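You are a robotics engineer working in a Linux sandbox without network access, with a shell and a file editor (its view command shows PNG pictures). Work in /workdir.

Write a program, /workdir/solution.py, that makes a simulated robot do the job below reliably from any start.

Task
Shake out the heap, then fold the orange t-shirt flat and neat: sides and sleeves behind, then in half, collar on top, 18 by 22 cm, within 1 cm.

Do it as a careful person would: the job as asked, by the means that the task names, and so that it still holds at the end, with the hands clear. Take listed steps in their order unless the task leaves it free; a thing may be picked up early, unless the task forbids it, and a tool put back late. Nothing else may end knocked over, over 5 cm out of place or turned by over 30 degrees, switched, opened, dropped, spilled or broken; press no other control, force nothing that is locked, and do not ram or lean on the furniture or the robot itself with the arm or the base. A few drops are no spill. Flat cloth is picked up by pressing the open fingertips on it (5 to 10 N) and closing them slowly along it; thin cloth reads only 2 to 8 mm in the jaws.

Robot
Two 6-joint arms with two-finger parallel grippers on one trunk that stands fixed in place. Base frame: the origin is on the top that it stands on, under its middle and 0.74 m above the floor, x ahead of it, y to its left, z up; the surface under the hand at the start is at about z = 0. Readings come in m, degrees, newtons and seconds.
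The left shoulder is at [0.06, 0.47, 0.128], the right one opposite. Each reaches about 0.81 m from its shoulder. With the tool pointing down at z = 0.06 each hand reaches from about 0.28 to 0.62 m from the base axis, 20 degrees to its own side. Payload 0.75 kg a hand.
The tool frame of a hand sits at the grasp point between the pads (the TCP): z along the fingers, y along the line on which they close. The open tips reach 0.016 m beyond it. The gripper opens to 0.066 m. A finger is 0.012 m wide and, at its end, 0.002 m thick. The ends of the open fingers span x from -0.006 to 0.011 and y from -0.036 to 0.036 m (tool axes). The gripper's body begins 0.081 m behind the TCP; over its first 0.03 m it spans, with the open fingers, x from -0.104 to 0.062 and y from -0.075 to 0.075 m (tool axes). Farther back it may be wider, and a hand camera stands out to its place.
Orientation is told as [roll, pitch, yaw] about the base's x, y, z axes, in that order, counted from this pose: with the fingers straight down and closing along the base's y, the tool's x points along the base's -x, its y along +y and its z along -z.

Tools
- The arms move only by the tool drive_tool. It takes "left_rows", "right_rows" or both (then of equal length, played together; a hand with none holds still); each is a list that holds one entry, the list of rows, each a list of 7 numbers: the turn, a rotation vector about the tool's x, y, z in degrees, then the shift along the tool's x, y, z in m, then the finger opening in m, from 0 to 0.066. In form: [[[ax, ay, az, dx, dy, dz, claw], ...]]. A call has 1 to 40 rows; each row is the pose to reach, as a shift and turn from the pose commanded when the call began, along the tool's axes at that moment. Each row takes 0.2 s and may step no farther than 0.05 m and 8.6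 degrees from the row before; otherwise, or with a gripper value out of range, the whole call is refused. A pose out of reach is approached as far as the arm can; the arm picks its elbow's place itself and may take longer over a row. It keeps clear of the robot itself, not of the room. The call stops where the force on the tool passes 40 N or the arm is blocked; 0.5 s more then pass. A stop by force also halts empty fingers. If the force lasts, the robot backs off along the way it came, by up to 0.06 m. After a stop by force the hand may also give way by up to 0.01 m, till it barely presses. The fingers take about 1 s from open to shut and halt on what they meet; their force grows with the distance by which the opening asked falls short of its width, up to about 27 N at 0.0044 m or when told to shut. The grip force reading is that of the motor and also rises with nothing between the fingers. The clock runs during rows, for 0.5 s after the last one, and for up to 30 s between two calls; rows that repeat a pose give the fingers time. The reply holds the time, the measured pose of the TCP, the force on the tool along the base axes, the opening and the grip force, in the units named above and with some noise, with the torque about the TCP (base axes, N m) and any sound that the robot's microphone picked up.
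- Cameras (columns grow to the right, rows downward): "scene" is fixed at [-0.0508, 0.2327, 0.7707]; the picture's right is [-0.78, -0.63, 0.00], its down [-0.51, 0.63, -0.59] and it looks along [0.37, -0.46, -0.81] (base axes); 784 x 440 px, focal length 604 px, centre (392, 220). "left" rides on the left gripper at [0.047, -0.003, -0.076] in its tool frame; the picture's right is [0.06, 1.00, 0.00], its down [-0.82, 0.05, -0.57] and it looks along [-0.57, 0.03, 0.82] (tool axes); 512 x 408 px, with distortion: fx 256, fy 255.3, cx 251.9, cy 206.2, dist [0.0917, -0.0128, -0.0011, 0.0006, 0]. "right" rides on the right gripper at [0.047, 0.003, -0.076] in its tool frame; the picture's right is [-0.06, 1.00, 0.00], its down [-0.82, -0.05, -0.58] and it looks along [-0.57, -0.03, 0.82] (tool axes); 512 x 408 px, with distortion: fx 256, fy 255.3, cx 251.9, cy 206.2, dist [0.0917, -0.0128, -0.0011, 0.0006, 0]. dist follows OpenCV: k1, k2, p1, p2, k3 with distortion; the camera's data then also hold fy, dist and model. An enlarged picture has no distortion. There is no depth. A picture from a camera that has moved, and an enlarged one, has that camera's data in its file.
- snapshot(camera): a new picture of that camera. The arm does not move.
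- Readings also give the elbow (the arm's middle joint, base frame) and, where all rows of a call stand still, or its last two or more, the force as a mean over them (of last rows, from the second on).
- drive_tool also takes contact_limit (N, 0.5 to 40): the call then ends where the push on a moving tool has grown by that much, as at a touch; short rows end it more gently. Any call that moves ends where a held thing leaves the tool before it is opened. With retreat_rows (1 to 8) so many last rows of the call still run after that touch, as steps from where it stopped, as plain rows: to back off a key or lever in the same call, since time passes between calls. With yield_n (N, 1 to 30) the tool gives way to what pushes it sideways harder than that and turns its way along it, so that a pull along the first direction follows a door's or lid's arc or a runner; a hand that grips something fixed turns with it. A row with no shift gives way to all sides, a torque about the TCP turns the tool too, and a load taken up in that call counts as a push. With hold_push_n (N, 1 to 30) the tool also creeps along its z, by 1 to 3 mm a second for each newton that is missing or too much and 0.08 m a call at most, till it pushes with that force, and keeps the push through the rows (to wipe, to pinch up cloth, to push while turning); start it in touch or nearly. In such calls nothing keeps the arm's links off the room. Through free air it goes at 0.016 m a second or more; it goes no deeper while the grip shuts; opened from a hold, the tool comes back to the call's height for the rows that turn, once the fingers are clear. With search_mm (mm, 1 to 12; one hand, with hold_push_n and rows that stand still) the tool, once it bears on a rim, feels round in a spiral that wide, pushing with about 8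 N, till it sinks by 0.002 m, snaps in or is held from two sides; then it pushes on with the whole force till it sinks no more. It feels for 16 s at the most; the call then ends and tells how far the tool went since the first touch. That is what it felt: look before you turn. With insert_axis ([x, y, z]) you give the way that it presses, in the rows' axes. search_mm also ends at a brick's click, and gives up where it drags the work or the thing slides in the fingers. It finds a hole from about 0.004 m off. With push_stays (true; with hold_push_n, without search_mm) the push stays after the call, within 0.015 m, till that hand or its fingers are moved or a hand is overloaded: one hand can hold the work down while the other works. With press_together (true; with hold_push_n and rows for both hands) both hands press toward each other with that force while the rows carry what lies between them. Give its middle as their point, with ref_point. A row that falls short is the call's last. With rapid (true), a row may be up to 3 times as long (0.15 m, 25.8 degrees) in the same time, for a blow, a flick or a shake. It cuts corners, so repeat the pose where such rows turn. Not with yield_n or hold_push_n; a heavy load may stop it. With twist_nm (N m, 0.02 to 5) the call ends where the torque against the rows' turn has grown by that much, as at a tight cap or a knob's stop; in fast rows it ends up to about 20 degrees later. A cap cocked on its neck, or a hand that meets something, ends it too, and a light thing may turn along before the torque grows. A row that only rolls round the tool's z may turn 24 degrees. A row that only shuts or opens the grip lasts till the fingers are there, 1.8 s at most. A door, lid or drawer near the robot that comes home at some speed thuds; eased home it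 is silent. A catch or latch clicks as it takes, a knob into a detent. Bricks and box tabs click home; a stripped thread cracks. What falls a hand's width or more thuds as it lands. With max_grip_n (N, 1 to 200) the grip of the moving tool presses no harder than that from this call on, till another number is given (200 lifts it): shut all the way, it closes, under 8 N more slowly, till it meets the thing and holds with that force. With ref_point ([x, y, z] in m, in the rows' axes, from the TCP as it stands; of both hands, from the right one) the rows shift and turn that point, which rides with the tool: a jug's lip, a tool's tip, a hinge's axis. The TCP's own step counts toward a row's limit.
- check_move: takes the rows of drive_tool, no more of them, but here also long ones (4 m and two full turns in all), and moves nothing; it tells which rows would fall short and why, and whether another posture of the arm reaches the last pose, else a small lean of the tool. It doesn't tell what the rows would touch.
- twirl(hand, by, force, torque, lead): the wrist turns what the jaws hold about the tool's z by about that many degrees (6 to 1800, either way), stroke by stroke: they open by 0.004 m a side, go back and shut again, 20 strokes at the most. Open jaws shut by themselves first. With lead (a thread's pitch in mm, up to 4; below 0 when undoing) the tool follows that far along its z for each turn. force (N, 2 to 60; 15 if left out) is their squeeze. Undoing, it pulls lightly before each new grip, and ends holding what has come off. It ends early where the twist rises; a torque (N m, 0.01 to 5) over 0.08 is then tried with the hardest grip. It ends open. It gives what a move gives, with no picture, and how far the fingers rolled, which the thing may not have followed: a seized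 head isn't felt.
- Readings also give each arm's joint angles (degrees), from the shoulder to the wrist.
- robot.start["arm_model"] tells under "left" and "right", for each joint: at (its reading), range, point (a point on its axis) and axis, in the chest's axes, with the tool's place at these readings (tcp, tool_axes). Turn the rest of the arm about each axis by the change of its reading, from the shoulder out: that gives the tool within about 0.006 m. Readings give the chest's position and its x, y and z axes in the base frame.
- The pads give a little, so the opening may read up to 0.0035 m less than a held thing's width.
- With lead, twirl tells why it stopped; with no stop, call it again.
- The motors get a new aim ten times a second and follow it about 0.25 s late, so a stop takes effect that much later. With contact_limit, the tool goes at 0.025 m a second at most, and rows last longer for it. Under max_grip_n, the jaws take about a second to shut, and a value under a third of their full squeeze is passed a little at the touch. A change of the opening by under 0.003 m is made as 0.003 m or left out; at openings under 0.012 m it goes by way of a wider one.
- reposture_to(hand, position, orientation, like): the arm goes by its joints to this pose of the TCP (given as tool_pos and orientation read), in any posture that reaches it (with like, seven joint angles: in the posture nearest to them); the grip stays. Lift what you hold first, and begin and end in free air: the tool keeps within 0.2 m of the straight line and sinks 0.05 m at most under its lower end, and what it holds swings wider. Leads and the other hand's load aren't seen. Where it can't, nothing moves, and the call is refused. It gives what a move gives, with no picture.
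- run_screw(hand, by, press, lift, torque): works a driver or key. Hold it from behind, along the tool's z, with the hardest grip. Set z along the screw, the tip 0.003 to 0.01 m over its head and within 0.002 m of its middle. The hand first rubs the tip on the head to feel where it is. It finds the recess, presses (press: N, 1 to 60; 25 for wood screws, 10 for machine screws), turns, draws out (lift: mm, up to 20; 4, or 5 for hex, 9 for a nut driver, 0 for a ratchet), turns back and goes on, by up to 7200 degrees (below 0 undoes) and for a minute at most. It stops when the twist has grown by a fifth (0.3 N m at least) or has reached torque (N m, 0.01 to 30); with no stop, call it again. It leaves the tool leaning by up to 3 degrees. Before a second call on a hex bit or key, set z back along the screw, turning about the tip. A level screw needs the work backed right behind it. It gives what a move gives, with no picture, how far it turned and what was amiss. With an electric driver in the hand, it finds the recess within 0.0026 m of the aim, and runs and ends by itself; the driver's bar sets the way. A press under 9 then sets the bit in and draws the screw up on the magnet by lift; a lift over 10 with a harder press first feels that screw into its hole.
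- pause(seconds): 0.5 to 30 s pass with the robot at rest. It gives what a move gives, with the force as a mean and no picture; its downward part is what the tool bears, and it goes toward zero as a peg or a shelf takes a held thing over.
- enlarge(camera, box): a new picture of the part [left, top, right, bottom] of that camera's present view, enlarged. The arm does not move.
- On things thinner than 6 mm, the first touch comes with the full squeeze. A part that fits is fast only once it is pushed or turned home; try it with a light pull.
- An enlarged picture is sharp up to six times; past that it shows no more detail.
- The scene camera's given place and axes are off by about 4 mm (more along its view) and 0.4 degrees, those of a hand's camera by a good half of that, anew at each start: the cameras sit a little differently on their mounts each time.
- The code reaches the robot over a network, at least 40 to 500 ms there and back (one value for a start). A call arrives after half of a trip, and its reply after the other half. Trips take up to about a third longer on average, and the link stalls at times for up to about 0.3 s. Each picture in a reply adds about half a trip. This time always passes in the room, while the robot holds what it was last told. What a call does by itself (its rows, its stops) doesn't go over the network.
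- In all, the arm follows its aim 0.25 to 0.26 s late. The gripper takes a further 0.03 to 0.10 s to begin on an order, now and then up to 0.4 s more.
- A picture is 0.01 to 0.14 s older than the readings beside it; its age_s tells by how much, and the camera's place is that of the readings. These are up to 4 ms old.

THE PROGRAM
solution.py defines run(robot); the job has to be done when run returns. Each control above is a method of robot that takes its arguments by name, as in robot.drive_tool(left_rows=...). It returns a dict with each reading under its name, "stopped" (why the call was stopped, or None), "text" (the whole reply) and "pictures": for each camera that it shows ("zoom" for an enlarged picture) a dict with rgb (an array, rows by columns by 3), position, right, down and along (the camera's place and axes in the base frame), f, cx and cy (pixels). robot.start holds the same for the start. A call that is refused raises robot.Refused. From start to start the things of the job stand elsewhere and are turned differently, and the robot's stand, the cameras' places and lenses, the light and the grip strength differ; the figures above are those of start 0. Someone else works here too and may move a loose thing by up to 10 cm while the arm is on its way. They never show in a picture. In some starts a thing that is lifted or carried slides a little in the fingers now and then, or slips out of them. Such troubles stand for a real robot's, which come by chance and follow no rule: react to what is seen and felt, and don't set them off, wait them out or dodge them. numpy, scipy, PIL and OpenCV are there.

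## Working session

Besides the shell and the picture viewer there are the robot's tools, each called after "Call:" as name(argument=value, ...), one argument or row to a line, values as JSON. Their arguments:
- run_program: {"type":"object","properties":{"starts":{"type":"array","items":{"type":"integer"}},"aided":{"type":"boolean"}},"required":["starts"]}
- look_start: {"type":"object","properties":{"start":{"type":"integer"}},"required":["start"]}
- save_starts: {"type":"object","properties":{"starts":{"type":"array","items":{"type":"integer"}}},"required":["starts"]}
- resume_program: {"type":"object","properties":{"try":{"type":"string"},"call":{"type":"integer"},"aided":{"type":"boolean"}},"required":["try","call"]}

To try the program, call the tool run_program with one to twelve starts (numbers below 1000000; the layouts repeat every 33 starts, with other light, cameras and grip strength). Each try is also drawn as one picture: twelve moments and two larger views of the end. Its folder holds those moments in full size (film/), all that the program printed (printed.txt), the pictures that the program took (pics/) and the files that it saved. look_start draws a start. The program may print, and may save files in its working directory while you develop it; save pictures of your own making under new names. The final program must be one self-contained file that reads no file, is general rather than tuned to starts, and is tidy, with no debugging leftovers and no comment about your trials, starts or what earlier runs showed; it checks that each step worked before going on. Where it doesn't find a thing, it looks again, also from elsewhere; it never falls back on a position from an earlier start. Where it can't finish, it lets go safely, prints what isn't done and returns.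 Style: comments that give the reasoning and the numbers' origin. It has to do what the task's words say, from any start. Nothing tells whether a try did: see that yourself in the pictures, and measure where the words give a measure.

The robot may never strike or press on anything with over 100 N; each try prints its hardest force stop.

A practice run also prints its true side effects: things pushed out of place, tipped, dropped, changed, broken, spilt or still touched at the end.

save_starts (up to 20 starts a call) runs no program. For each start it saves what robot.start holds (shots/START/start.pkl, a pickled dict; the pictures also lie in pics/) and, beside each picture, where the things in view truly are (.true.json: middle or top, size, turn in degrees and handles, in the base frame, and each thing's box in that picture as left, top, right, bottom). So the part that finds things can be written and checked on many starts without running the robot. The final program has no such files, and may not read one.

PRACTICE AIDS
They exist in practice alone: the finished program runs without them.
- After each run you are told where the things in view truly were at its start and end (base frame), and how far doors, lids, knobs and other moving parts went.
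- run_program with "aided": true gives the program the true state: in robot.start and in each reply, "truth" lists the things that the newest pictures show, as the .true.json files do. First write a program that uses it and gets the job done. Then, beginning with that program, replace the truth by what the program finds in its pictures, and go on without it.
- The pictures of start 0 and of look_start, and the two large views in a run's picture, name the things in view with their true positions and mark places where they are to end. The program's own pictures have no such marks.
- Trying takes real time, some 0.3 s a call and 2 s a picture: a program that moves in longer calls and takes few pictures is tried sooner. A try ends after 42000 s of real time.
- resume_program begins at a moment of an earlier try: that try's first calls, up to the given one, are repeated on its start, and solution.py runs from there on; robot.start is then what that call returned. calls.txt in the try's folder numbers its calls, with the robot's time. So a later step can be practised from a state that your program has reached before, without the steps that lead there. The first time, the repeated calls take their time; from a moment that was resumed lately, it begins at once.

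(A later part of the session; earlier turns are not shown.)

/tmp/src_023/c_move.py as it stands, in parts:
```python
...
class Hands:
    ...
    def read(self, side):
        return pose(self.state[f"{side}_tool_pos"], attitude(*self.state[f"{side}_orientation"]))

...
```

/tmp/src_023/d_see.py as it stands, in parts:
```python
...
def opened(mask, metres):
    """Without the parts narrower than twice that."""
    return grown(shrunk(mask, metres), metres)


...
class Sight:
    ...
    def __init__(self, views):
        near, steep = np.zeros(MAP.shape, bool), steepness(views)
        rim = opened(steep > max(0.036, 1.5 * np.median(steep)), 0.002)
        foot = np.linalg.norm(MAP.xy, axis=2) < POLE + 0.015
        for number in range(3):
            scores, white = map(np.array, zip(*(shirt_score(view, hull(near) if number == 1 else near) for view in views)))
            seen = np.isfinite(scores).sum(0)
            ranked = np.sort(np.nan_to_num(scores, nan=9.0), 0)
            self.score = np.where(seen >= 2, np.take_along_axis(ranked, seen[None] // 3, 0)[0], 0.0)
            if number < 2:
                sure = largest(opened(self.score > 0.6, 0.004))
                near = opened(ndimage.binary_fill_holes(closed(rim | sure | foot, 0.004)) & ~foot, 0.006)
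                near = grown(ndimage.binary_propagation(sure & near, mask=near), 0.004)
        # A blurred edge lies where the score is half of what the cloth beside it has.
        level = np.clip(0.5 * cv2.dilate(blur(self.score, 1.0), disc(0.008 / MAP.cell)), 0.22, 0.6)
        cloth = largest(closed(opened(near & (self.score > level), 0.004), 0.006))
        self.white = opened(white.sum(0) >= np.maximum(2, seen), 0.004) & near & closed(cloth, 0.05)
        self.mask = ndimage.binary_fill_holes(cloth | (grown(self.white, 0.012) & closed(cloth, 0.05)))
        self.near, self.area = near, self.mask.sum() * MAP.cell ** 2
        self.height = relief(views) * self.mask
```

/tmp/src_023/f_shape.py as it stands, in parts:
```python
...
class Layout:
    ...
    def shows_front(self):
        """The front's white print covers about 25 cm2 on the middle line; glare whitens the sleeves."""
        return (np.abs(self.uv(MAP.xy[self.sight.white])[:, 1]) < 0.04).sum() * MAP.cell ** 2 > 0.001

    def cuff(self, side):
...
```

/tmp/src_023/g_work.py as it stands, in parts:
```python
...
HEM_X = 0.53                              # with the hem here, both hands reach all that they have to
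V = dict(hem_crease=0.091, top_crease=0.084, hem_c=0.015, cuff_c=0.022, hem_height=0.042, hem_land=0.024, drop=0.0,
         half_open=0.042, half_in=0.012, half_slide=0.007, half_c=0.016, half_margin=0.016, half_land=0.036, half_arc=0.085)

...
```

```bash
cd /workdir; python3 - <<'E'
import re
p='src/d_see.py'; s=open(p).read()
s=s.replace("opened(white.sum(0) >= np.maximum(2, seen), 0.004)","opened(white.sum(0) >= np.maximum(2, seen / 2), 0.004)"); open(p,'w').write(s)
p='src/f_shape.py'; s=open(p).read()
s=s.replace("MAP.cell ** 2 > 0.001\n","MAP.cell ** 2 > 0.0018\n"); open(p,'w').write(s)
p='src/g_work.py'; s=open(p).read()
s=s.replace("hem_crease=0.091, top_crease=0.084","hem_crease=0.096, top_crease=0.088").replace("drop=0.0,","drop=0.005,").replace("half_c=0.016","half_c=0.025").replace("half_arc=0.085","half_arc=0.1"); open(p,'w').write(s)
E
ls runs/023_start52/state | sort -n | head -40 | tr '\n' ' '; echo; sed -n '/^#3[4-9] /,/^#5[4] /p' runs/023_start52/log.txt | cut -c1-170; python3 dev/opens.py runs/023_start*; rm -f /tmp/m.png; python3 dev/openview.py c 023_52 023_56 023_37 023_61 023_62 023_64
```

```text
1.pkl 2.pkl 3.pkl 7.pkl 10.pkl 13.pkl 16.pkl 17.pkl 18.pkl 19.pkl 20.pkl 22.pkl 23.pkl 24.pkl 25.pkl 26.pkl 27.pkl 28.pkl 32.pkl 35.pkl 38.pkl 41.pkl 42.pkl 43.pkl 44.pkl 45.pkl 46.pkl 48.pkl 49.pkl 50.pkl 51.pkl 55.pkl 58.pkl 61.pkl 64.pkl 65.pkl 66.pkl 67.pkl 68.pkl 69.pkl 
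#35 drive_tool rows=5 {} t=58.5 real=4/592 stopped=None
    l tips [329.881 128.629 287.376] off [-1.8 -0.1 -7. ] F [-6.3, 6.4, -5.2] w 0.0659 0.0 lag [-0.2 -0.2 -1.   0.  -0.  -0.4]
    r tips [ 328.176 -111.954  286.264] off [-1.8 -1.7 -8.4] F [-8.0, -6.5, -6.4] w 0.0659 0.1 lag [-0.1 -0.1 -1.5  0.2 -0.  -0.4]
#38 drive_tool rows=16 {} t=62.6 real=8/603 stopped=None
    l tips [421.528 172.561 245.376] off [-2.5 -1.6 -8.1] F [-8.8, 6.7, -6.1] w 0.0659 0.1 lag [-0.4 -0.4 -1.1  0.1  0.2 -0.5]
    r tips [ 422.965 -153.581  243.588] off [-1.8  0.6 -8.5] F [-11.6, -8.6, -7.7] w 0.0659 0.0 lag [-0.2 -0.7 -0.5 -0.  -0.4 -0.4]
   truth {'centre': [0.343, -0.023, 0.007], 'corners': [[0.249, -0.251, 0.005], [0.52, -0.188, 0.006], [0.532, 0.121, 0.002], [0.262, 0.218, 0.012]], 'top_z': 0.033, 'own
   look040_open_collar area 0.0976 matches 2705 offsets [-0.8 -0.1  0.5  0.2 -0.6  2.9] [ 0.8 -0.   0.4  0.6 -3.9  2. ]
STEP open_collar half 0.156 len 0.303 crooked 0.005 at [ 0.543 -0.026] turn 4.2 over 0.075 0.088 size [0.405 0.295] white 41 rect [0.3   0.476]
EDGES [145 156 159 156 153 152 213 203   0   0] [155 158 155 156 159 198 245 -23   0   0] top [303 300 290 285 285] hem [ 3  0  0 -1 -3]
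#41 drive_tool rows=7 {} t=71.5 real=17/628 stopped=None
    l tips [204.276 301.272 334.407] off [ 2.4 -1.  -3. ] F [5.0, -3.4, 4.1] w 0.0659 0.1 lag [ 0.3 -0.6 -0.1  0.1  0.1  0.2]
    r tips [ 206.413 -286.598  331.992] off [ 2.4  1.2 -4.3] F [5.3, 4.2, 6.0] w 0.0659 0.1 lag [ 0.3 -0.7 -0.3 -0.1  0.1  0.4]
#42 drive_tool rows=10 {} t=74.1 real=6/634 stopped=None
    l tips [330.727  96.256  83.755] off [-3.8  1.1 -4.3] F [-1.0, -0.8, 2.8] w 0.0461 0.2 lag [-0.4 -0.2 -0.5  0.4 -0.1 -0.3]
#43 drive_tool rows=10 {} t=76.7 real=6/639 stopped=None
    r tips [ 348.935 -116.87    84.511] off [-2.6 -0.2 -3.5] F [0.8, 0.8, 3.3] w 0.0461 0.0 lag [-0.3 -0.3 -0.1  0.4 -0.3 -0.4]
#44 drive_tool rows=3 {} t=78.0 real=3/643 stopped=None
    l tips [330.629  96.62   33.198] off [-3.9  1.5 -2.8] F [-0.4, -1.9, 3.2] w 0.0461 0.0 lag [-0.4 -0.1 -0.4  0.5 -0.2 -0.5]
    r tips [ 350.043 -117.908   33.109] off [-1.5 -1.2 -2.9] F [1.0, 0.9, 2.7] w 0.0461 0.1 lag [-0.2 -0.2 -0.1  0.5 -0.2 -0.7]
#45 drive_tool rows=1 {} t=78.8 real=12/655 stopped=None
    l tips [334.067  94.666  12.756] off [-4.4  1.  -4.1] F [-1.2, -0.9, 3.4] w 0.0461 0.0 lag [-0.5 -0.3 -0.3  0.6 -0.2 -0.6]
    r tips [ 351.79  -116.249   15.055] off [-1.3 -0.8 -1.9] F [0.9, 0.8, 3.0] w 0.0461 0.1 lag [-0.3 -0.2  0.   0.8 -0.3 -1.1]
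#46 drive_tool rows=1 {} t=79.6 real=17/672 stopped=None
    l tips [334.865  94.26    9.581] off [-4.1  0.1 -2.6] F [-0.8, -0.7, 4.0] w 0.0461 0.6 lag [-0.6 -0.2 -0.1  0.5 -0.2 -0.6]
    r tips [ 351.495 -116.404    9.417] off [-1.3 -0.5 -0.5] F [0.4, 0.5, 5.3] w 0.0461 0.2 lag [-0.3 -0.  -0.1  0.7 -0.2 -1.1]
MOVED False 
#48 drive_tool rows=7 {'max_grip_n': 25} t=83.6 real=107/783 stopped=None
    l tips [335.085  95.954   7.085] off [-3.9  1.8 -5.1] F [-0.7, 1.3, 3.4] w 0.0019 33.2 lag [-0.3 -0.3 -0.4  0.  -0.  -0. ]
    r tips [ 350.097 -116.677    7.326] off [-2.7 -0.8 -2.6] F [-0.3, -1.2, 3.4] w 0.0035 32.9 lag [-0.2 -0.2 -0.2  0.1 -0.2 -0.4]
PINCH True [0.0019, 0.0035]
#49 drive_tool rows=1 {} t=84.9 real=38/821 stopped=None
    l tips [333.117  99.423   8.973] off [ -5.8   5.3 -15.2] F [-0.4, -2.0, -3.0] w 0.0454 0.1 lag [-0.2 -1.2 -1.1  0.   0.5 -0. ]
    r tips [ 347.234 -120.845    8.549] off [ -5.6  -4.9 -13.4] F [0.4, -0.3, -3.1] w 0.0458 0.1 lag [-0.1 -1.2 -0.7 -0.  -0.   0.2]
#50 drive_tool rows=3 {} t=86.1 real=21/842 stopped=None
    l tips [333.995  98.098  95.87 ] off [ -5.    3.9 -18.3] F [0.6, 0.0, -4.5] w 0.0454 0.1 lag [-0.2 -1.5 -1.2  0.1  0.2  0.3]
    r tips [ 347.685 -119.935   93.261] off [ -5.1  -4.  -18.7] F [0.3, -0.9, -4.4] w 0.0458 0.1 lag [-0.1 -1.5 -1.  -0.2  0.   0.5]
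CARRY False 
#51 drive_tool rows=9 {} t=88.5 real=6/848 stopped=None
    l tips [203.603 302.199 330.407] off [ 1.7 -0.1 -7. ] F [1.2, 1.2, -4.2] w 0.0656 0.1 lag [ 0.5 -0.5 -1.  -0.1  0.3  0.7]
    r tips [ 204.978 -286.47   328.339] off [ 1.   1.3 -8. ] F [0.1, 0.0, -4.8] w 0.0659 0.0 lag [ 0.2 -0.8 -1.  -0.3  0.1  0.2]
#55 drive_tool rows=11 {} t=91.8 real=6/858 stopped=None
    l tips [202.62  137.073 357.887] off [ 1.4  2.  -6.6] F [-3.1, 6.0, -7.1] w 0.0656 0.0 lag [ 0.2 -0.1 -1.1  0.3 -0.2  0.3]
    r tips [ 199.116 -121.913  359.43 ] off [ 2.2 -1.8 -8.1] F [-4.3, -6.8, -7.8] w 0.0659 0.0 lag [ 0.3 -0.1 -1.4  0.2  0.   0.7]
#58 drive_tool rows=5 {} t=93.6 real=3/863 stopped=None
    l tips [330.029 129.3   286.299] off [-2.   1.1 -7.7] F [-8.1, 6.3, -5.9] w 0.0656 0.0 lag [ 0.  -0.  -1.5 -0.1  0.1 -0.1]
    r tips [ 329.247 -112.196  285.99 ] off [-0.8 -1.3 -9.2] F [-9.3, -7.0, -7.5] w 0.0659 0.0 lag [-0.1 -0.2 -1.4  0.2  0.2 -0.4]
#61 drive_tool rows=16 {} t=97.8 real=8/873 stopped=None
    l tips [421.424 172.426 245.239] off [-3.  -1.2 -7.7] F [-9.2, 7.1, -5.5] w 0.0656 0.1 lag [-0.4 -0.1 -1.5  0.1  0.5 -0.4]
    r tips [ 423.223 -154.171  243.323] off [-1.6  0.6 -9.4] F [-11.8, -9.7, -8.1] w 0.0659 0.1 lag [-0.2 -0.6 -0.8 -0.  -0.2 -0.5]
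   truth {'centre': [0.33, -0.023, 0.007], 'corners': [[0.25, -0.254, 0.006], [0.511, -0.184, 0.008], [0.515, 0.125, 0.002], [0.247, 0.218, 0.015]], 'top_z': 0.027, 'own_
   look063_open_collar area 0.0994 matches 2658 offsets [-0.8 -0.2  0.5  0.2 -0.7  2.9] [ 0.8  0.   0.3  0.6 -3.8  2. ]
STEP open_collar half 0.158 len 0.302 crooked 0.007 at [ 0.528 -0.023] turn 3.9 over 0.074 0.092 size [0.414 0.292] white 59 rect [0.295 0.484]
EDGES [144 158 159 158 156 155 212 146   0   0] [153 160 157 159 166 223 238 -52   0   0] top [300 297 287 285 284] hem [ 6  2 -1 -1 -4]
#64 drive_tool rows=7 {} t=104.1 real=12/891 stopped=None
    l tips [204.028 299.97  335.256] off [ 2.2 -2.4 -2. ] F [3.7, -2.7, 4.4] w 0.0656 0.1 lag [ 0.1 -0.8  0.2 -0.  -0.1 -0. ]
    r tips [ 205.961 -286.822  332.816] off [ 1.9  0.9 -3.8] F [4.6, 4.0, 4.8] w 0.0659 0.1 lag [ 0.3 -0.5 -0.3 -0.2  0.2  0.3]
#65 drive_tool rows=10 {} t=106.7 real=6/897 stopped=None
    l tips [316.148 100.958  84.655] off [ 0.6  4.3 -3.4] F [-0.2, -0.8, 2.6] w 0.0454 0.2 lag [ 0.4 -0.2 -0.3  0.3 -0.4 -0.4]
#66 drive_tool rows=10 {} t=109.4 real=6/903 stopped=None
    r tips [ 341.461 -116.473   85.391] off [-2.1 -0.8 -3.2] F [-0.3, 1.8, 3.1] w 0.0458 0.0 lag [-0.2 -0.3  0.   0.4 -0.6 -0.3]
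#67 drive_tool rows=3 {} t=110.6 real=3/906 stopped=None
    l tips [316.371 100.366  32.234] off [ 0.9  3.7 -3.8] F [1.1, -0.6, 3.4] w 0.0454 0.0 lag [ 0.3 -0.4 -0.1  0.5 -0.4 -0.5]
    r tips [ 341.423 -116.925   34.051] off [-2.1 -1.2 -2.6] F [1.0, 0.3, 3.8] w 0.0458 0.1 lag [-0.1 -0.1 -0.2  0.1 -0.1 -0.1]
#68 drive_tool rows=1 {} t=111.4 real=8/914 stopped=None
    l tips [315.628  96.648  14.707] off [ 1.   3.6 -3.1] F [0.6, 0.0, 2.8] w 0.0454 0.0 lag [ 0.2 -0.3 -0.   0.5 -0.5 -0.6]
    r tips [ 343.06  -115.384   15.392] off [-2.7 -0.9 -1.8] F [-0.3, 1.6, 4.1] w 0.0458 0.0 lag [-0.3 -0.1 -0.3  0.3 -0.1 -0.4]
#69 drive_tool rows=1 {} t=112.2 real=20/934 stopped=None
    l tips [315.47   96.103   9.264] off [ 0.9  3.1 -1.9] F [0.5, -0.7, 5.0] w 0.0454 0.0 lag [ 0.2 -0.1 -0.   0.5 -0.4 -0.7]
    r tips [ 344.104 -115.147    9.665] off [-2.1 -0.3 -0.8] F [0.1, 1.4, 5.9] w 0.0458 0.1 lag [-0.3  0.  -0.2  0.3  0.  -0.5]
MOVED False 
#71 drive_tool rows=7 {'max_grip_n': 25} t=116.4 real=114/1051 stopped=None
    l tips [313.139  95.434   7.485] off [-1.4  2.4 -3.7] F [-0.4, 0.9, 1.9] w 0.0019 33.3 lag [ 0.1 -0.2 -0.3 -0.1 -0.1  0.4]
    r tips [ 342.311 -115.828    6.793] off [-3.9 -1.  -3.7] F [-3.4, -1.5, 3.6] w 0.0035 33.2 lag [-0.3 -0.3 -0.2  0.  -0.3 -0.2]
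PINCH True [0.0019, 0.0035]
#72 drive_tool rows=1 {} t=117.8 real=32/1083 stopped=None
    l tips [311.223  99.494   9.121] off [ -3.3   6.4 -14.1] F [2.0, -1.0, -4.4] w 0.0458 0.1 lag [ 0.1 -1.3 -0.7  0.4  0.  -0.5]
    r tips [ 341.324 -120.417    9.417] off [ -4.9  -5.6 -13.1] F [0.3, 0.2, -3.2] w 0.0461 0.1 lag [ 0.  -1.1 -0.9 -0.1  0.1  0.4]
#73 drive_tool rows=3 {} t=119.0 real=23/1107 stopped=None
    l tips [311.91   97.682  95.78 ] off [ -2.6   4.6 -17.4] F [0.6, 0.8, -4.3] w 0.0458 0.1 lag [ 0.1 -1.5 -1.   0.1  0.1 -0. ]
    r tips [ 342.051 -119.542   93.728] off [ -4.2  -4.7 -18.7] F [0.3, -0.1, -4.8] w 0.0461 0.0 lag [-0.1 -1.5 -1.2  0.   0.3  0.5]
CARRY False 
#74 drive_tool rows=9 {} t=121.4 real=6/1112 stopped=None
    l tips [201.66  300.119 331.555] off [-0.2 -2.2 -5.7] F [-0.7, 1.1, -4.2] w 0.0659 0.1 lag [-0.4 -0.7 -0.7 -0.  -0.  -0.1]
    r tips [ 205.458 -286.425  327.498] off [ 1.4  1.2 -9.1] F [0.5, -0.5, -5.4] w 0.0659 0.0 lag [ 0.1 -0.8 -1.2 -0.   0.3  0.3]
#78 drive_tool rows=11 {} t=124.8 real=6/1121 stopped=None
    l tips [203.664 137.321 358.616] off [ 2.5  2.2 -5.8] F [-3.2, 6.2, -7.2] w 0.0659 0.0 lag [ 0.3  0.  -1.1  0.3  0.   0.1]
    r tips [ 199.157 -122.094  358.641] off [ 2.3 -2.  -9.1] F [-3.5, -7.2, -7.9] w 0.0659 0.0 lag [ 0.3  0.  -1.6  0.3  0.2  0.5]
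#81 drive_tool rows=5 {} t=126.6 real=3/1127 stopped=None
    l tips [330.32  128.008 286.257] off [-1.7 -0.3 -7.7] F [-7.9, 7.0, -6.5] w 0.0659 0.0 lag [-0.2 -0.3 -1.   0.1  0.1 -0.3]
    r tips [ 327.385 -111.622  286.016] off [-2.7 -0.8 -9.3] F [-9.2, -7.1, -6.5] w 0.0659 0.1 lag [-0.2 -0.2 -1.5  0.  -0.  -0.5]
#84 drive_tool rows=16 {} t=130.8 real=8/1137 stopped=None
    l tips [421.301 172.555 244.995] off [-3.1 -1.2 -7.9] F [-9.8, 7.3, -7.0] w 0.0659 0.0 lag [-0.4 -0.2 -1.3  0.2  0.3 -0.3]
    r tips [ 422.252 -154.28   243.82 ] off [-2.6  0.4 -9. ] F [-10.1, -8.7, -7.4] w 0.0659 0.1 lag [-0.2 -0.4 -1.1 -0.   0.  -0.6]
   truth {'centre': [0.318, -0.023, 0.006], 'corners': [[0.256, -0.263, 0.005], [0.506, -0.176, 0.008], [0.497, 0.132, 0.002], [0.224, 0.213, 0.015]], 'top_z': 0.026, 'ow
   look086_open_collar area 0.0997 matches 2693 offsets [-0.8 -0.2  0.5  0.2 -0.7  2.9] [ 0.8  0.   0.3  0.6 -3.7  2. ]
STEP open_collar half 0.158 len 0.302 crooked 0.007 at [ 0.516 -0.015] turn 1.1 over 0.074 0.094 size [0.415 0.293] white 72 rect [0.296 0.486]
EDGES [145 156 160 159 156 155 211 206   0   0] [154 159 157 158 167 224 239 -47   0   0] top [300 297 289 286 287] hem [ 5  2  0 -1 -2]
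#87 drive_tool rows=7 {} t=139.3 real=14/1160 stopped=None
    l tips [203.643 299.351 334.539] off [ 1.9 -3.  -2.7] F [4.6, -4.5, 5.7] w 0.0659 0.2 lag [-0.2 -1.1  0.3  0.1 -0.2 -0.3]
    r tips [ 206.906 -285.594  333.37 ] off [ 2.9  2.1 -3.5] F [3.3, 4.1, 6.2] w 0.0659 0.0 lag [ 0.1 -0.8 -0.   0.1  0.1  0.3]
#88 drive_tool rows=10 {} t=142.1 real=5/1165 stopped=None
    l tips [295.968  97.699  84.18 ] off [ 0.9  3.5 -3.9] F [0.3, -0.4, 3.9] w 0.0461 0.1 lag [ 0.4 -0.3 -0.2 -0.  -0.2 -0.2]
#89 drive_tool rows=10 {} t=144.7 real=4/1169 stopped=None
    r tips [ 332.941 -116.816   85.977] off [-2.6 -0.2 -3.3] F [-0.3, 1.6, 2.8] w 0.0461 0.1 lag [-0.3 -0.3 -0.1  0.2 -0.3 -0.6]
#90 drive_tool rows=3 {} t=145.9 real=2/1171 stopped=None
    l tips [295.464  98.295  33.387] off [ 0.4  4.  -2.7] F [1.3, -0.1, 3.5] w 0.0461 0.0 lag [ 0.3 -0.1 -0.4  0.4 -0.2 -0.5]
    r tips [ 333.72  -118.014   34.115] off [-1.8 -1.4 -3.1] F [0.3, 1.6, 3.9] w 0.0461 0.2 lag [-0.3 -0.3 -0.1  0.6 -0.3 -1.1]
#91 drive_tool rows=1 {} t=146.7 real=7/1178 stopped=None
    l tips [296.316  94.464  14.284] off [ 1.7  4.3 -2.4] F [0.4, -1.0, 2.8] w 0.0461 0.1 lag [ 0.5 -0.1 -0.2  0.3 -0.3 -0.3]
    r tips [ 335.338 -116.216   16.017] off [-2.  -1.1 -2.3] F [0.3, 0.6, 1.9] w 0.0461 0.0 lag [-0.4 -0.3  0.1  0.9 -0.4 -1.3]
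#92 drive_tool rows=1 {} t=147.5 real=16/1194 stopped=None
    l tips [295.232  93.493   9.326] off [ 1.9  3.5 -1.1] F [0.7, -0.8, 5.9] w 0.0461 0.0 lag [ 0.3 -0.  -0.2  0.4 -0.4 -0.5]
    r tips [ 335.835 -114.433   10.199] off [-1.7  1.1 -1.4] F [-0.4, 1.1, 5.9] w 0.0461 0.1 lag [-0.2 -0.3  0.3 -0.1 -0.5 -0. ]
MOVED False 
#94 drive_tool rows=7 {'max_grip_n': 25} t=151.3 real=84/1282 stopped=None
    l tips [292.384  92.734   7.612] off [-0.9  2.7 -2.8] F [0.0, 0.4, 3.5] w 0.0026 33.6 lag [ 0.  -0.1 -0.2 -0.  -0.3 -0.2]
    r tips [ 335.412 -116.455    7.796] off [-2.2 -0.9 -3.8] F [-0.5, -0.1, 4.0] w 0.0035 32.8 lag [-0.1 -0.3 -0.2 -0.   0.1  0.1]
PINCH True [0.0026, 0.0035]
#95 drive_tool rows=1 {} t=152.6 real=35/1317 stopped=None
    l tips [289.543  97.011   9.337] off [ -3.8   7.  -13.1] F [0.9, 0.0, -3.5] w 0.0458 0.1 lag [ 0.  -1.2 -0.8  0.1 -0.3 -0.1]
    r tips [ 333.28  -120.563   10.045] off [ -4.3  -5.1 -13.5] F [1.1, 0.0, -3.2] w 0.0458 0.1 lag [-0.  -1.2 -0.8 -0.2  0.4  0.6]
#96 drive_tool rows=3 {} t=153.8 real=20/1337 stopped=None
    l tips [289.823  96.278  95.066] off [ -3.5   6.3 -17.4] F [1.2, 0.7, -4.3] w 0.0461 0.1 lag [ 0.1 -1.3 -1.2 -0.1  0.   0.1]
    r tips [ 333.487 -120.235   95.165] off [ -4.1  -4.7 -18.4] F [-0.2, 0.0, -4.6] w 0.0461 0.0 lag [-0.  -1.5 -1.3 -0.1  0.4  0.6]
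CARRY False 
#97 drive_tool rows=9 {} t=156.3 real=6/1343 stopped=None
    l tips [201.553 301.328 331.232] off [-0.2 -1.  -6. ] F [-1.1, 0.1, -4.2] w 0.0659 0.0 lag [-0.1 -0.7 -0.8 -0.1 -0.1  0.4]
    r tips [ 204.883 -287.077  327.6  ] off [ 0.9  0.6 -9.2] F [0.5, -1.2, -5.0] w 0.0659 0.0 lag [ 0.2 -0.5 -1.5 -0.2  0.5  0.2]
#101 drive_tool rows=11 {} t=159.5 real=6/1352 stopped=None
    l tips [203.779 137.773 357.838] off [ 2.6  2.6 -6.6] F [-2.4, 6.2, -6.8] w 0.0659 0.0 lag [ 0.4 -0.1 -1.1  0.2 -0.2  0.3]
    r tips [ 198.718 -120.641  359.905] off [ 1.8 -0.5 -8.1] F [-2.3, -6.3, -6.5] w 0.0659 0.0 lag [ 0.2 -0.3 -1.1  0.1  0.   0.5]
#104 drive_tool rows=5 {} t=161.3 real=3/1357 stopped=None
    l tips [329.927 129.252 286.37 ] off [-2.1  1.  -7.6] F [-6.7, 6.7, -5.9] w 0.0659 0.1 lag [-0.2 -0.1 -1.3  0.2  0.1 -0.4]
    r tips [ 327.909 -111.337  286.895] off [-2.2 -0.5 -8.7] F [-8.8, -6.4, -6.3] w 0.0659 0.1 lag [-0.1 -0.2 -1.4 -0.1  0.1 -0.4]
#107 drive_tool rows=16 {} t=165.5 real=7/1366 stopped=None
    l tips [421.965 172.705 244.923] off [-2.4 -1.  -8. ] F [-11.4, 8.4, -6.7] w 0.0659 0.0 lag [-0.4 -0.4 -1.1  0.1  0.1 -0.4]
    r tips [ 421.808 -154.511  243.768] off [-3.1  0.3 -9.2] F [-10.3, -8.0, -6.9] w 0.0659 0.1 lag [-0.2  0.  -1.8 -0.1  0.4 -0.6]
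   truth {'centre': [0.31, -0.025, 0.006], 'corners': [[0.243, -0.26, 0.006], [0.496, -0.176, 0.011], [0.488, 0.131, 0.002], [0.226, 0.211, 0.016]], 'top_z': 0.025, 'own_
   look109_open_collar area 0.0990 matches 2705 offsets [-0.8 -0.2  0.5  0.2 -0.7  2.9] [ 0.7  0.   0.2  0.6 -3.7  2. ]
STEP open_collar half 0.157 len 0.296 crooked 0.005 at [ 0.504 -0.017] turn 0.5 over 0.077 0.092 size [0.415 0.289] white 85 rect [0.292 0.485]
EDGES [155 157 160 160 158 165 231   0   0   0] [156 156 157 159 168 222 236   0   0   0] top [296 291 283 285 284] hem [ 5  2 -2 -2 -1]
#110 drive_tool rows=7 {} t=172.3 real=13/1387 stopped=None
    l tips [204.379 300.591 335.12 ] off [ 2.5 -1.7 -2.1] F [4.1, -4.2, 4.4] w 0.0659 0.1 lag [ 0.2 -1.   0.3 -0.  -0.3  0.3]
< truncated lines 146-935 >
... 1.8  -2.4 -10.1] F [5.7, 7.7, -1.9] w 0.0026 32.8 lag [ 0.5 -1.6  0.2 -0.3  0.   0.8]
#500 drive_tool rows=1 {} t=724.8 real=16/5167 stopped=None
    l tips [206.149 109.253  23.464] off [ 2.2  3.2 -3.2] F [1.7, -1.8, 1.2] w 0.0032 33.5 lag [ 0.4 -0.4 -0.1  0.2 -0.3  0.1]
    r tips [ 205.638 -109.876   22.694] off [ 1.7 -1.6 -5.4] F [2.2, 3.6, 0.0] w 0.0026 33.2 lag [ 0.4 -0.9  0.1 -0.3  0.1  0.8]
#501 drive_tool rows=1 {} t=726.1 real=23/5190 stopped=None
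    l tips [205.404 109.245  23.266] off [ 1.5  3.2 -3.4] F [0.7, -1.9, 0.5] w 0.0301 0.1 lag [ 0.4 -0.4 -0.2 -0.1 -0.2 -0. ]
    r tips [ 204.554 -110.911   21.926] off [ 0.6 -2.6 -6.2] F [1.7, 1.0, 0.0] w 0.0294 0.1 lag [ 0.2 -0.9  0.   0.2 -0.1  0.2]
#502 drive_tool rows=3 {} t=727.4 real=9/5199 stopped=None
    l tips [203.908 111.482 101.801] off [  0.    5.5 -14.9] F [0.9, -0.5, -3.9] w 0.0301 0.0 lag [ 0.3 -1.3 -1.  -0.1  0.4  0.5]
    r tips [ 202.204 -113.369  101.918] off [ -1.8  -5.1 -16.2] F [0.2, -1.0, -5.0] w 0.0294 0.0 lag [ 0.2 -1.6 -1.  -0.1  0.3  0.2]
CARRY True 
#503 drive_tool rows=9 {} t=729.8 real=4/5203 stopped=None
    l tips [202.276 299.159 329.466] off [ 0.4 -3.1 -7.7] F [-0.9, -0.6, -4.6] w 0.0659 0.1 lag [-0.4 -0.9 -0.9 -0.1  0.2  0.4]
    r tips [ 203.919 -284.772  329.015] off [-0.1  3.2 -8.7] F [-1.2, -0.1, -5.2] w 0.0656 0.0 lag [-0.6 -0.9 -1.1  0.1  0.3  0. ]
#507 drive_tool rows=11 {} t=733.0 real=6/5212 stopped=None
    l tips [204.168 136.502 357.402] off [ 2.9  1.5 -7. ] F [-2.7, 6.9, -5.8] w 0.0659 0.0 lag [ 0.3 -0.3 -1.   0.3 -0.1  0.2]
    r tips [ 199.649 -120.634  361.278] off [ 2.6 -0.1 -7.5] F [-4.1, -7.1, -7.7] w 0.0656 0.0 lag [ 0.2 -0.5 -0.8  0.3 -0.1  0.3]
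#510 drive_tool rows=5 {} t=734.8 real=4/5218 stopped=None
    l tips [330.834 128.664 285.632] off [-1.3  0.5 -8.3] F [-7.3, 5.9, -6.5] w 0.0659 0.0 lag [-0.1 -0.2 -1.3  0.1  0.2 -0. ]
    r tips [ 330.368 -111.481  287.12 ] off [ 0.2 -0.3 -9.2] F [-8.5, -7.9, -7.4] w 0.0656 0.0 lag [ 0.  -0.5 -1.   0.   0.1 -0.1]
#513 drive_tool rows=16 {} t=738.9 real=7/5227 stopped=None
    l tips [422.035 172.156 244.444] off [-2.4 -1.5 -8.4] F [-10.1, 7.1, -6.2] w 0.0659 0.1 lag [-0.4 -0.6 -0.8 -0.  -0.1 -0.4]
    r tips [ 423.336 -153.832  244.43 ] off [-1.6  1.3 -9.3] F [-11.3, -9.0, -7.4] w 0.0656 0.1 lag [-0.3 -0.7 -0.7 -0.  -0.1 -0.5]
   truth {'centre': [0.284, -0.01, 0.008], 'corners': [[0.444, -0.181, 0.003], [0.464, 0.123, 0.011], [0.219, 0.227, 0.004], [0.254, -0.241, 0.008]], 'top_z': 0.036, 'own
   look515_open_collar area 0.0943 matches 2642 offsets [-0.8 -0.2  0.6  0.2 -0.7  2.9] [ 0.7  0.   0.1  0.6 -3.6  2. ]
STEP open_collar half 0.156 len 0.287 crooked 0.015 at [ 0.464 -0.022] turn 4.3 over 0.087 0.075 size [0.41  0.284] white 0 rect [0.289 0.473]
EDGES [141 152 158 158 157 214 232   0   0   0] [154 152 155 156 231 192 126   0   0   0] top [287 284 281 277 270] hem [ 1 -2  2 -1 -4]
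#516 drive_tool rows=7 {} t=745.6 real=12/5245 stopped=None
    l tips [203.984 300.944 332.41 ] off [ 2.1 -1.3 -4.7] F [4.4, -4.2, 4.6] w 0.0659 0.2 lag [ 0.3 -0.5 -0.6 -0.1  0.5  0.3]
    r tips [ 206.418 -286.297  333.85 ] off [ 2.4  1.7 -3.8] F [4.5, 3.5, 5.2] w 0.0656 0.0 lag [ 0.3 -0.6 -0.2 -0.2  0.2  0.3]
#517 drive_tool rows=10 {} t=748.2 real=6/5251 stopped=None
    l tips [293.53   99.762  85.28 ] off [ 1.6  3.4 -2.8] F [-0.2, -1.4, 3.5] w 0.0461 0.0 lag [ 0.3 -0.4  0.2  0.4 -0.7 -0.4]
#518 drive_tool rows=9 {} t=750.6 real=5/5256 stopped=None
    r tips [ 300.181 -117.933   86.03 ] off [ 1.  -3.1 -4.4] F [1.2, 0.1, 3.6] w 0.0464 0.1 lag [ 0.4 -0.3 -0.5 -0.1  0.2 -0.5]
#519 drive_tool rows=3 {} t=751.9 real=3/5259 stopped=None
    l tips [293.603  99.581  32.696] off [ 1.7  3.2 -3.3] F [1.3, -0.6, 3.1] w 0.0461 0.1 lag [ 0.3 -0.5  0.2  0.6 -0.7 -0.7]
    r tips [ 300.607 -117.57    35.053] off [ 1.4 -2.8 -3.4] F [2.1, 1.1, 3.2] w 0.0464 0.1 lag [ 0.4 -0.3 -0.2 -0.2 -0.   0.3]
#520 drive_tool rows=1 {} t=752.7 real=6/5264 stopped=None
    l tips [292.041  96.971  14.678] off [ 1.9  3.8 -2.7] F [0.9, -0.5, 3.5] w 0.0461 0.1 lag [ 0.3 -0.4  0.2  0.6 -0.7 -0.8]
    r tips [ 299.224 -114.725   17.036] off [ 1.4 -2.7 -2.8] F [2.1, 0.2, 2.6] w 0.0464 0.1 lag [ 0.4 -0.3 -0.  -0.3 -0.2  0.5]
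#521 drive_tool rows=1 {} t=753.5 real=15/5280 stopped=None
    l tips [292.86   95.447   9.443] off [ 2.8  2.9 -1.3] F [1.3, 0.1, 4.8] w 0.0461 0.0 lag [ 0.4 -0.3  0.3  0.8 -0.7 -1. ]
    r tips [ 299.896 -113.797   12.046] off [ 2.1 -1.7 -1.2] F [2.3, 0.1, 6.4] w 0.0461 0.1 lag [ 0.3 -0.2 -0.  -0.2 -0.   0.4]
MOVED False 
#523 drive_tool rows=7 {'max_grip_n': 25} t=766.7 real=261/5545 stopped=None
    l tips [289.983  94.387   7.456] off [-0.   1.9 -3.3] F [-0.5, 0.9, 3.5] w 0.0042 33.1 lag [ 0.2 -0.4 -0.  -0.2 -0.3  0.2]
    r tips [ 297.062 -114.952    8.279] off [-0.8 -2.8 -4.9] F [-0.6, -1.0, 2.6] w 0.0 11.1 lag [ 0.  -0.5 -0.3  0.1  0.1  0.2]
PINCH False [0.0042, 0.0]
#524 drive_tool rows=1 {} t=768.0 real=24/5568 stopped=None
    l tips [286.962  99.2     8.885] off [ -3.1   6.7 -13.9] F [0.8, -0.4, -3.6] w 0.0461 0.0 lag [ 0.2 -1.4 -0.5  0.1 -0.2  0.3]
    r tips [ 294.373 -118.403   11.948] off [ -3.4  -6.3 -13.3] F [1.7, 0.6, -2.0] w 0.0461 0.0 lag [ 0.1 -1.3 -0.8 -0.5  0.2  0.6]
#525 drive_tool rows=3 {} t=769.2 real=17/5585 stopped=None
    l tips [287.641  97.467  94.5  ] off [ -2.4   4.9 -18.2] F [1.1, -0.1, -3.7] w 0.0464 0.1 lag [ 0.2 -1.8 -0.8 -0.2 -0.1  0.5]
    r tips [ 295.579 -117.611   97.418] off [ -2.2  -5.5 -17.8] F [0.3, 0.2, -4.3] w 0.0461 0.1 lag [ 0.1 -1.5 -1.   0.   0.1 -0.2]
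CARRY False 
#526 drive_tool rows=9 {} t=771.7 real=6/5591 stopped=None
    l tips [201.671 299.325 329.916] off [-0.2 -2.9 -7.2] F [0.0, -0.9, -3.5] w 0.0659 0.1 lag [-0.5 -0.8 -0.9 -0.   0.3 -0. ]
    r tips [ 204.497 -285.686  329.371] off [ 0.5  2.3 -8.3] F [-0.4, 0.1, -4.8] w 0.0659 0.1 lag [-0.3 -0.7 -1.1 -0.   0.4  0.3]
#530 drive_tool rows=11 {} t=774.9 real=7/5601 stopped=None
    l tips [204.026 137.024 357.468] off [ 2.8  2.  -7. ] F [-3.4, 6.9, -6.8] w 0.0659 0.0 lag [ 0.3 -0.4 -0.7  0.4 -0.4  0.1]
    r tips [ 199.499 -121.674  360.402] off [ 2.5 -1.2 -8.4] F [-2.8, -6.4, -6.3] w 0.0659 0.0 lag [ 0.2 -0.4 -1.   0.2 -0.2  0.4]
#533 drive_tool rows=5 {} t=776.7 real=3/5607 stopped=None
    l tips [329.855 128.422 285.931] off [-2.2  0.2 -7.9] F [-8.1, 6.6, -6.0] w 0.0659 0.0 lag [-0.2 -0.  -1.6 -0.1  0.5 -0.2]
    r tips [ 329.438 -111.162  286.601] off [-0.8  0.  -9.8] F [-9.1, -7.0, -6.5] w 0.0659 0.0 lag [-0.1 -0.4 -1.2  0.   0.2 -0.5]
#536 drive_tool rows=16 {} t=781.0 real=9/5618 stopped=None
    l tips [422.644 172.077 245.536] off [-1.8 -1.6 -7.3] F [-8.7, 5.4, -5.3] w 0.0659 0.0 lag [-0.4 -0.9 -0.2  0.2 -0.4 -0.3]
    r tips [ 423.628 -154.485  244.045] off [-1.3  0.6 -9.7] F [-9.8, -8.4, -7.0] w 0.0659 0.0 lag [-0.2 -0.4 -1.3  0.2  0.4 -0.4]
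   truth {'centre': [0.27, -0.008, 0.007], 'corners': [[0.432, -0.18, 0.003], [0.45, 0.128, 0.012], [0.205, 0.23, 0.003], [0.234, -0.241, 0.008]], 'top_z': 0.033, 'own_co
   look538_open_collar area 0.0954 matches 2732 offsets [-0.8 -0.2  0.6  0.2 -0.7  2.9] [ 0.7  0.   0.1  0.6 -3.6  2. ]
STEP open_collar half 0.157 len 0.287 crooked 0.007 at [ 0.451 -0.021] turn 4.4 over 0.088 0.077 size [0.416 0.282] white 0 rect [0.287 0.48 ]
EDGES [144 155 158 161 160 217 232   0   0   0] [154 155 158 157 234 201 132   0   0   0] top [287 283 280 275 271] hem [ 3  1  0 -1 -3]
#539 drive_tool rows=7 {} t=787.5 real=12/5636 stopped=None
    l tips [203.86  300.106 334.921] off [ 2.  -2.2 -2.2] F [5.0, -3.7, 4.9] w 0.0659 0.1 lag [ 0.2 -0.9  0.3 -0.1 -0.2 -0. ]
    r tips [ 206.914 -285.206  332.72 ] off [ 2.9  2.8 -5. ] F [4.8, 4.7, 5.7] w 0.0659 0.0 lag [ 0.1 -0.8 -0.3 -0.   0.4  0.1]
#540 drive_tool rows=10 {} t=790.1 real=6/5642 stopped=None
    l tips [276.953 101.68   85.635] off [ 1.5  3.7 -3. ] F [0.9, -0.2, 4.3] w 0.0461 0.0 lag [ 0.4 -0.2 -0.1  0.3 -0.5 -0.7]
#541 drive_tool rows=9 {} t=792.5 real=6/5647 stopped=None
    r tips [ 292.712 -115.768   86.037] off [ 1.3 -1.9 -3.8] F [0.8, 0.5, 2.9] w 0.0461 0.1 lag [ 0.3 -0.4 -0.1  0.2  0.  -0.5]
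#542 drive_tool rows=3 {} t=793.7 real=3/5650 stopped=None
    l tips [276.884 101.451  33.706] off [ 1.5  3.5 -2.9] F [1.2, 0.0, 2.3] w 0.0461 0.1 lag [ 0.3 -0.3 -0.2  0.7 -0.2 -1. ]
    r tips [ 292.403 -116.096   35.129] off [ 1.  -2.3 -2.7] F [1.7, 0.6, 3.0] w 0.0461 0.0 lag [ 0.2 -0.4  0.   0.1 -0.2  0. ]
#543 drive_tool rows=1 {} t=794.5 real=5/5655 stopped=None
    l tips [275.276  98.219  14.916] off [ 1.4  3.7 -2.7] F [0.9, -0.5, 3.2] w 0.0461 0.1 lag [ 0.3 -0.2 -0.2  0.8 -0.1 -1. ]
    r tips [ 291.649 -113.778   17.053] off [ 1.3 -2.2 -1.5] F [1.9, -0.2, 2.8] w 0.0461 0.2 lag [ 0.3 -0.3  0.2  0.1 -0.4  0.2]
#544 drive_tool rows=1 {} t=795.3 real=13/5668 stopped=None
    l tips [276.013  97.098   9.672] off [ 2.   2.8 -1.6] F [1.1, 0.1, 5.3] w 0.0461 0.0 lag [ 0.3 -0.1 -0.   0.8 -0.1 -1. ]
    r tips [ 292.495 -112.419   11.277] off [ 2.4 -0.8 -0. ] F [1.1, -0.1, 6.7] w 0.0461 0.1 lag [ 0.4 -0.2  0.3  0.  -0.3  0.2]
MOVED False 
#546 drive_tool rows=7 {'max_grip_n': 25} t=803.6 real=172/5844 stopped=None
    l tips [273.374  96.079   7.574] off [-0.7  1.8 -3.7] F [-0.4, 0.2, 3.6] w 0.0038 32.7 lag [ 0.1 -0.3 -0.2  0.   0.1  0.2]
    r tips [ 289.672 -113.237    8.031] off [-0.4 -1.6 -3.3] F [0.5, -0.6, 3.5] w 0.0029 33.1 lag [ 0.1 -0.5  0.  -0.1 -0.2  0.3]
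PINCH True [0.0038, 0.0029]
#547 drive_tool rows=1 {} t=804.9 real=24/5868 stopped=None
    l tips [270.677 100.524   9.784] off [ -3.4   6.2 -13.5] F [0.9, -0.8, -4.3] w 0.0458 0.1 lag [ 0.1 -1.3 -0.7  0.1  0.1  0.4]
    r tips [ 287.813 -116.668   11.048] off [ -2.2  -5.  -12.3] F [0.8, 1.9, -1.9] w 0.0458 0.1 lag [ 0.1 -1.3 -0.6 -0.1  0.4  0.3]
#548 drive_tool rows=3 {} t=806.1 real=18/5886 stopped=None
    l tips [271.044  99.555  96.563] off [ -3.    5.3 -16.7] F [0.4, -0.3, -4.7] w 0.0458 0.1 lag [ 0.1 -1.3 -1.3 -0.1  0.4  0.3]
    r tips [ 287.805 -116.823   95.41 ] off [ -2.3  -5.2 -17.9] F [-0.4, -0.2, -5.1] w 0.0461 0.1 lag [-0.1 -1.7 -0.9  0.3  0.1 -0.5]
CARRY False 
#549 drive_tool rows=9 {} t=808.5 real=5/5892 stopped=None
    l tips [203.267 299.299 329.717] off [ 1.4 -3.  -7.4] F [-0.8, -1.4, -3.9] w 0.0659 0.1 lag [-0.1 -1.  -0.7 -0.   0.2  0.7]
    r tips [ 203.778 -285.141  329.344] off [-0.2  2.8 -8.3] F [-0.2, -0.1, -4.7] w 0.0659 0.0 lag [-0.8 -0.8 -1.   0.3  0.2  0. ]
#553 drive_tool rows=11 {} t=811.8 real=7/5902 stopped=None
    l tips [203.413 136.607 357.595] off [ 2.2  1.5 -6.8] F [-2.8, 5.6, -6.3] w 0.0659 0.1 lag [ 0.3 -0.3 -1.   0.2 -0.2  0.2]
    r tips [ 199.915 -121.946  360.398] off [ 2.9 -1.5 -8.4] F [-3.2, -6.8, -7.6] w 0.0659 0.0 lag [ 0.3 -0.4 -1.   0.2 -0.2  0.5]
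#556 drive_tool rows=5 {} t=813.7 real=4/5908 stopped=None
    l tips [329.795 128.426 286.239] off [-2.3  0.2 -7.7] F [-7.5, 5.8, -6.1] w 0.0659 0.1 lag [-0.2 -0.3 -1.  -0.1 -0.1 -0.2]
    r tips [ 329.086 -110.988  287.51 ] off [-1.1  0.2 -8.8] F [-7.4, -7.3, -6.7] w 0.0659 0.1 lag [ 0.  -0.5 -1.  -0.2 -0.  -0.5]
#559 drive_tool rows=16 {} t=817.8 real=8/5919 stopped=None
    l tips [423.151 171.387 245.472] off [-1.3 -2.3 -7.4] F [-9.1, 8.5, -6.1] w 0.0659 0.0 lag [-0.2 -0.9 -0.1 -0.2 -0.3 -0.5]
    r tips [ 423.66  -154.802  243.973] off [-1.3  0.3 -9.8] F [-11.5, -8.0, -7.5] w 0.0659 0.1 lag [-0.1 -0.7 -0.8 -0.  -0.1 -0.5]
   truth {'centre': [0.262, -0.009, 0.007], 'corners': [[0.422, -0.179, 0.003], [0.436, 0.129, 0.012], [0.184, 0.229, 0.003], [0.229, -0.241, 0.007]], 'top_z': 0.031, 'ow
   look561_fail area 0.0938 matches 2754 offsets [-0.8 -0.2  0.6  0.2 -0.7  2.9] [ 0.7  0.   0.1  0.6 -3.6  2. ]
STEP fail half 0.157 len 0.281 crooked 0.016 at [ 0.44  -0.019] turn 3.4 over 0.09 0.073 size [0.413 0.276] white 0 rect [0.28  0.479]
EDGES [145 155 158 160 162 215 241   0   0   0] [155 155 157 156 230 190 115   0   0   0] top [281 277 275 268 264] hem [ 1  1 -1 -3 -1]
#562 drive_tool rows=7 {} t=823.9 real=13/5938 stopped=None
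    l tips [205.18  300.491 334.097] off [ 3.4 -1.8 -3. ] F [4.5, -3.2, 5.0] w 0.0659 0.0 lag [ 0.5 -0.8  0.1 -0.1  0.1  0.5]
    r tips [ 207.129 -285.611  333.288] off [ 3.1  2.3 -4.4] F [5.0, 3.1, 4.9] w 0.0659 0.1 lag [ 0.3 -0.9 -0.1 -0.1  0.2  0.2]
023_37 z  9.9/ 9.5  7.6/ 7.0 Fz  6.9  5.0 | len 0.300 0.420 dx -0.011 | w 2.4/2.1 2.4/2.1 2.1/2.1 2.4/2.1 2.4/2.1
023_52 z  9.6/ 9.4  7.1/ 7.3 Fz  4.0  5.3 | len 0.303 0.302 dx -0.015 | w 1.9/3.5
023_52 z  9.3/ 9.7  7.5/ 6.8 Fz  5.0  5.9 | len 0.302 0.302 dx -0.012 | w 1.9/3.5
023_52 z  9.3/10.2  7.6/ 7.8 Fz  5.9  5.9 | len 0.302 0.296 dx -0.012 | w 2.6/3.5
023_52 z  8.7/11.0  7.3/ 8.3 Fz  5.3  5.9 | len 0.296 0.317 dx -0.127 | w 2.2/3.8 2.2/3.8 2.2/3.8 2.2/3.8 2.2/3.8
023_52 z  9.2/11.6  7.3/ 8.6 Fz  5.1  4.7 | len 0.322 0.287 dx -0.137 | w 3.2/2.6 3.2/2.6 3.2/2.6 3.2/2.6 3.2/2.6
023_52 z  9.4/12.0  7.5/ 8.3 Fz  4.8  6.4 | len 0.287 0.287 dx -0.013 | w 4.2/0.0
023_52 z  9.7/11.3  7.6/ 8.0 Fz  5.3  6.7 | len 0.287 0.281 dx -0.011 | w 3.8/2.9
023_56 z  9.2/10.0  7.1/ 8.9 Fz  5.8  4.7 | len 0.314 0.303 dx -0.016 | w 0.0/2.5
023_56 z  8.8/10.5  7.9/ 8.4 Fz  6.3  5.1 | len 0.303 0.290 dx -0.009 | w 3.4/3.0
023_56 z  8.6/ 9.8  7.8/ 8.0 Fz  5.4  6.1 | len 0.295 0.289 dx -0.017 | w 4.0/3.6
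023_56 z 10.0/10.5  7.6/ 8.6 Fz  5.7  6.0 | len 0.289 0.292 dx -0.011 | w 2.9/3.6
023_56 z  9.8/11.2  8.0/ 9.4 Fz  4.5  6.2 | len 0.292 0.291 dx -0.012 | w 2.9/3.6
023_56 z  9.7/12.0  8.3/10.1 Fz  5.8  6.6 | len 0.291 0.315 dx -0.132 | w 2.9/3.2 2.9/3.0 2.9/3.0 2.9/3.0 2.9/3.0
023_56 z  9.8/11.8  7.5/ 9.8 Fz  4.9  7.3 | len 0.323 0.329 dx -0.003 | w 2.3/4.2
023_56 z  9.5/12.6  7.0/ 9.5 Fz  6.3  6.4 | len 0.329 0.334 dx -0.007 | w 2.3/7.8 2.3/7.8 2.3/7.8 2.3/7.8 2.3/7.8
023_56 z  9.3/13.3  7.1/11.3 Fz  2.8  6.7 | len 0.334 0.324 dx -0.014 | w 0.0/4.2
023_56 z  8.8/13.9  6.7/10.9 Fz  5.1  6.8 | len 0.324 0.267 dx -0.154 | w 4.0/4.2 4.0/4.2 4.0/4.2 4.0/4.2 4.0/4.2
023_61 z 10.5/ 9.6  8.4/ 7.3 Fz  6.0  4.7 | len 0.306 0.424 dx -0.002 | w 1.9/1.9 1.9/1.9 1.9/1.9 1.9/1.9 1.9/1.9
023_62 z  8.7/ 8.7  6.8/ 6.5 Fz  5.5  5.4 | len 0.307 0.425 dx -0.005 | w 2.0/2.0 2.0/2.0 2.0/2.0 2.0/2.0 2.0/2.0
023_63 z  8.0/ 9.9  6.0/ 7.7 Fz  3.8  5.8 | len 0.303 0.428 dx -0.006 | w 2.3/2.3 2.0/2.3 2.0/2.3 2.3/2.3 2.3/2.3
023_64 z  9.1/ 9.9  7.5/ 8.2 Fz  6.2  4.5 | len 0.299 0.420 dx -0.008 | w 2.3/2.3 2.3/2.3 2.3/2.3 2.3/2.3 2.3/2.3
023_66 z  9.6/ 9.3  7.3/ 7.6 Fz  6.0  6.4 | len 0.308 0.427 dx -0.011 | w 2.4/2.9 2.2/2.9 2.2/2.9 2.2/2.9 2.2/2.9
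023_67 z  8.6/ 9.9  6.2/ 7.7 Fz  3.8  6.8 | len 0.303 0.428 dx -0.006 | w 2.0/2.0 2.0/2.0 2.0/2.0 2.0/2.0 2.0/2.0
023_69 z  8.4/ 9.0  6.9/ 6.2 Fz  5.9  4.6 | len 0.305 0.420 dx -0.008 | w 1.9/2.1 1.9/2.1 1.9/2.1 1.9/2.1 1.9/2.1
023_70 z  7.9/ 9.5  5.3/ 6.7 Fz  3.4  4.7 | len 0.303 0.422 dx -0.012 | w 2.3/2.3 2.3/2.3 2.3/2.3 2.3/2.3 2.3/2.3
023_71 z  9.0/ 9.8  7.5/ 8.2 Fz  5.8  7.5 | len 0.301 0.423 dx -0.015 | w 1.9/2.7 1.9/2.7 1.9/2.7 1.9/2.7 1.9/2.7
```

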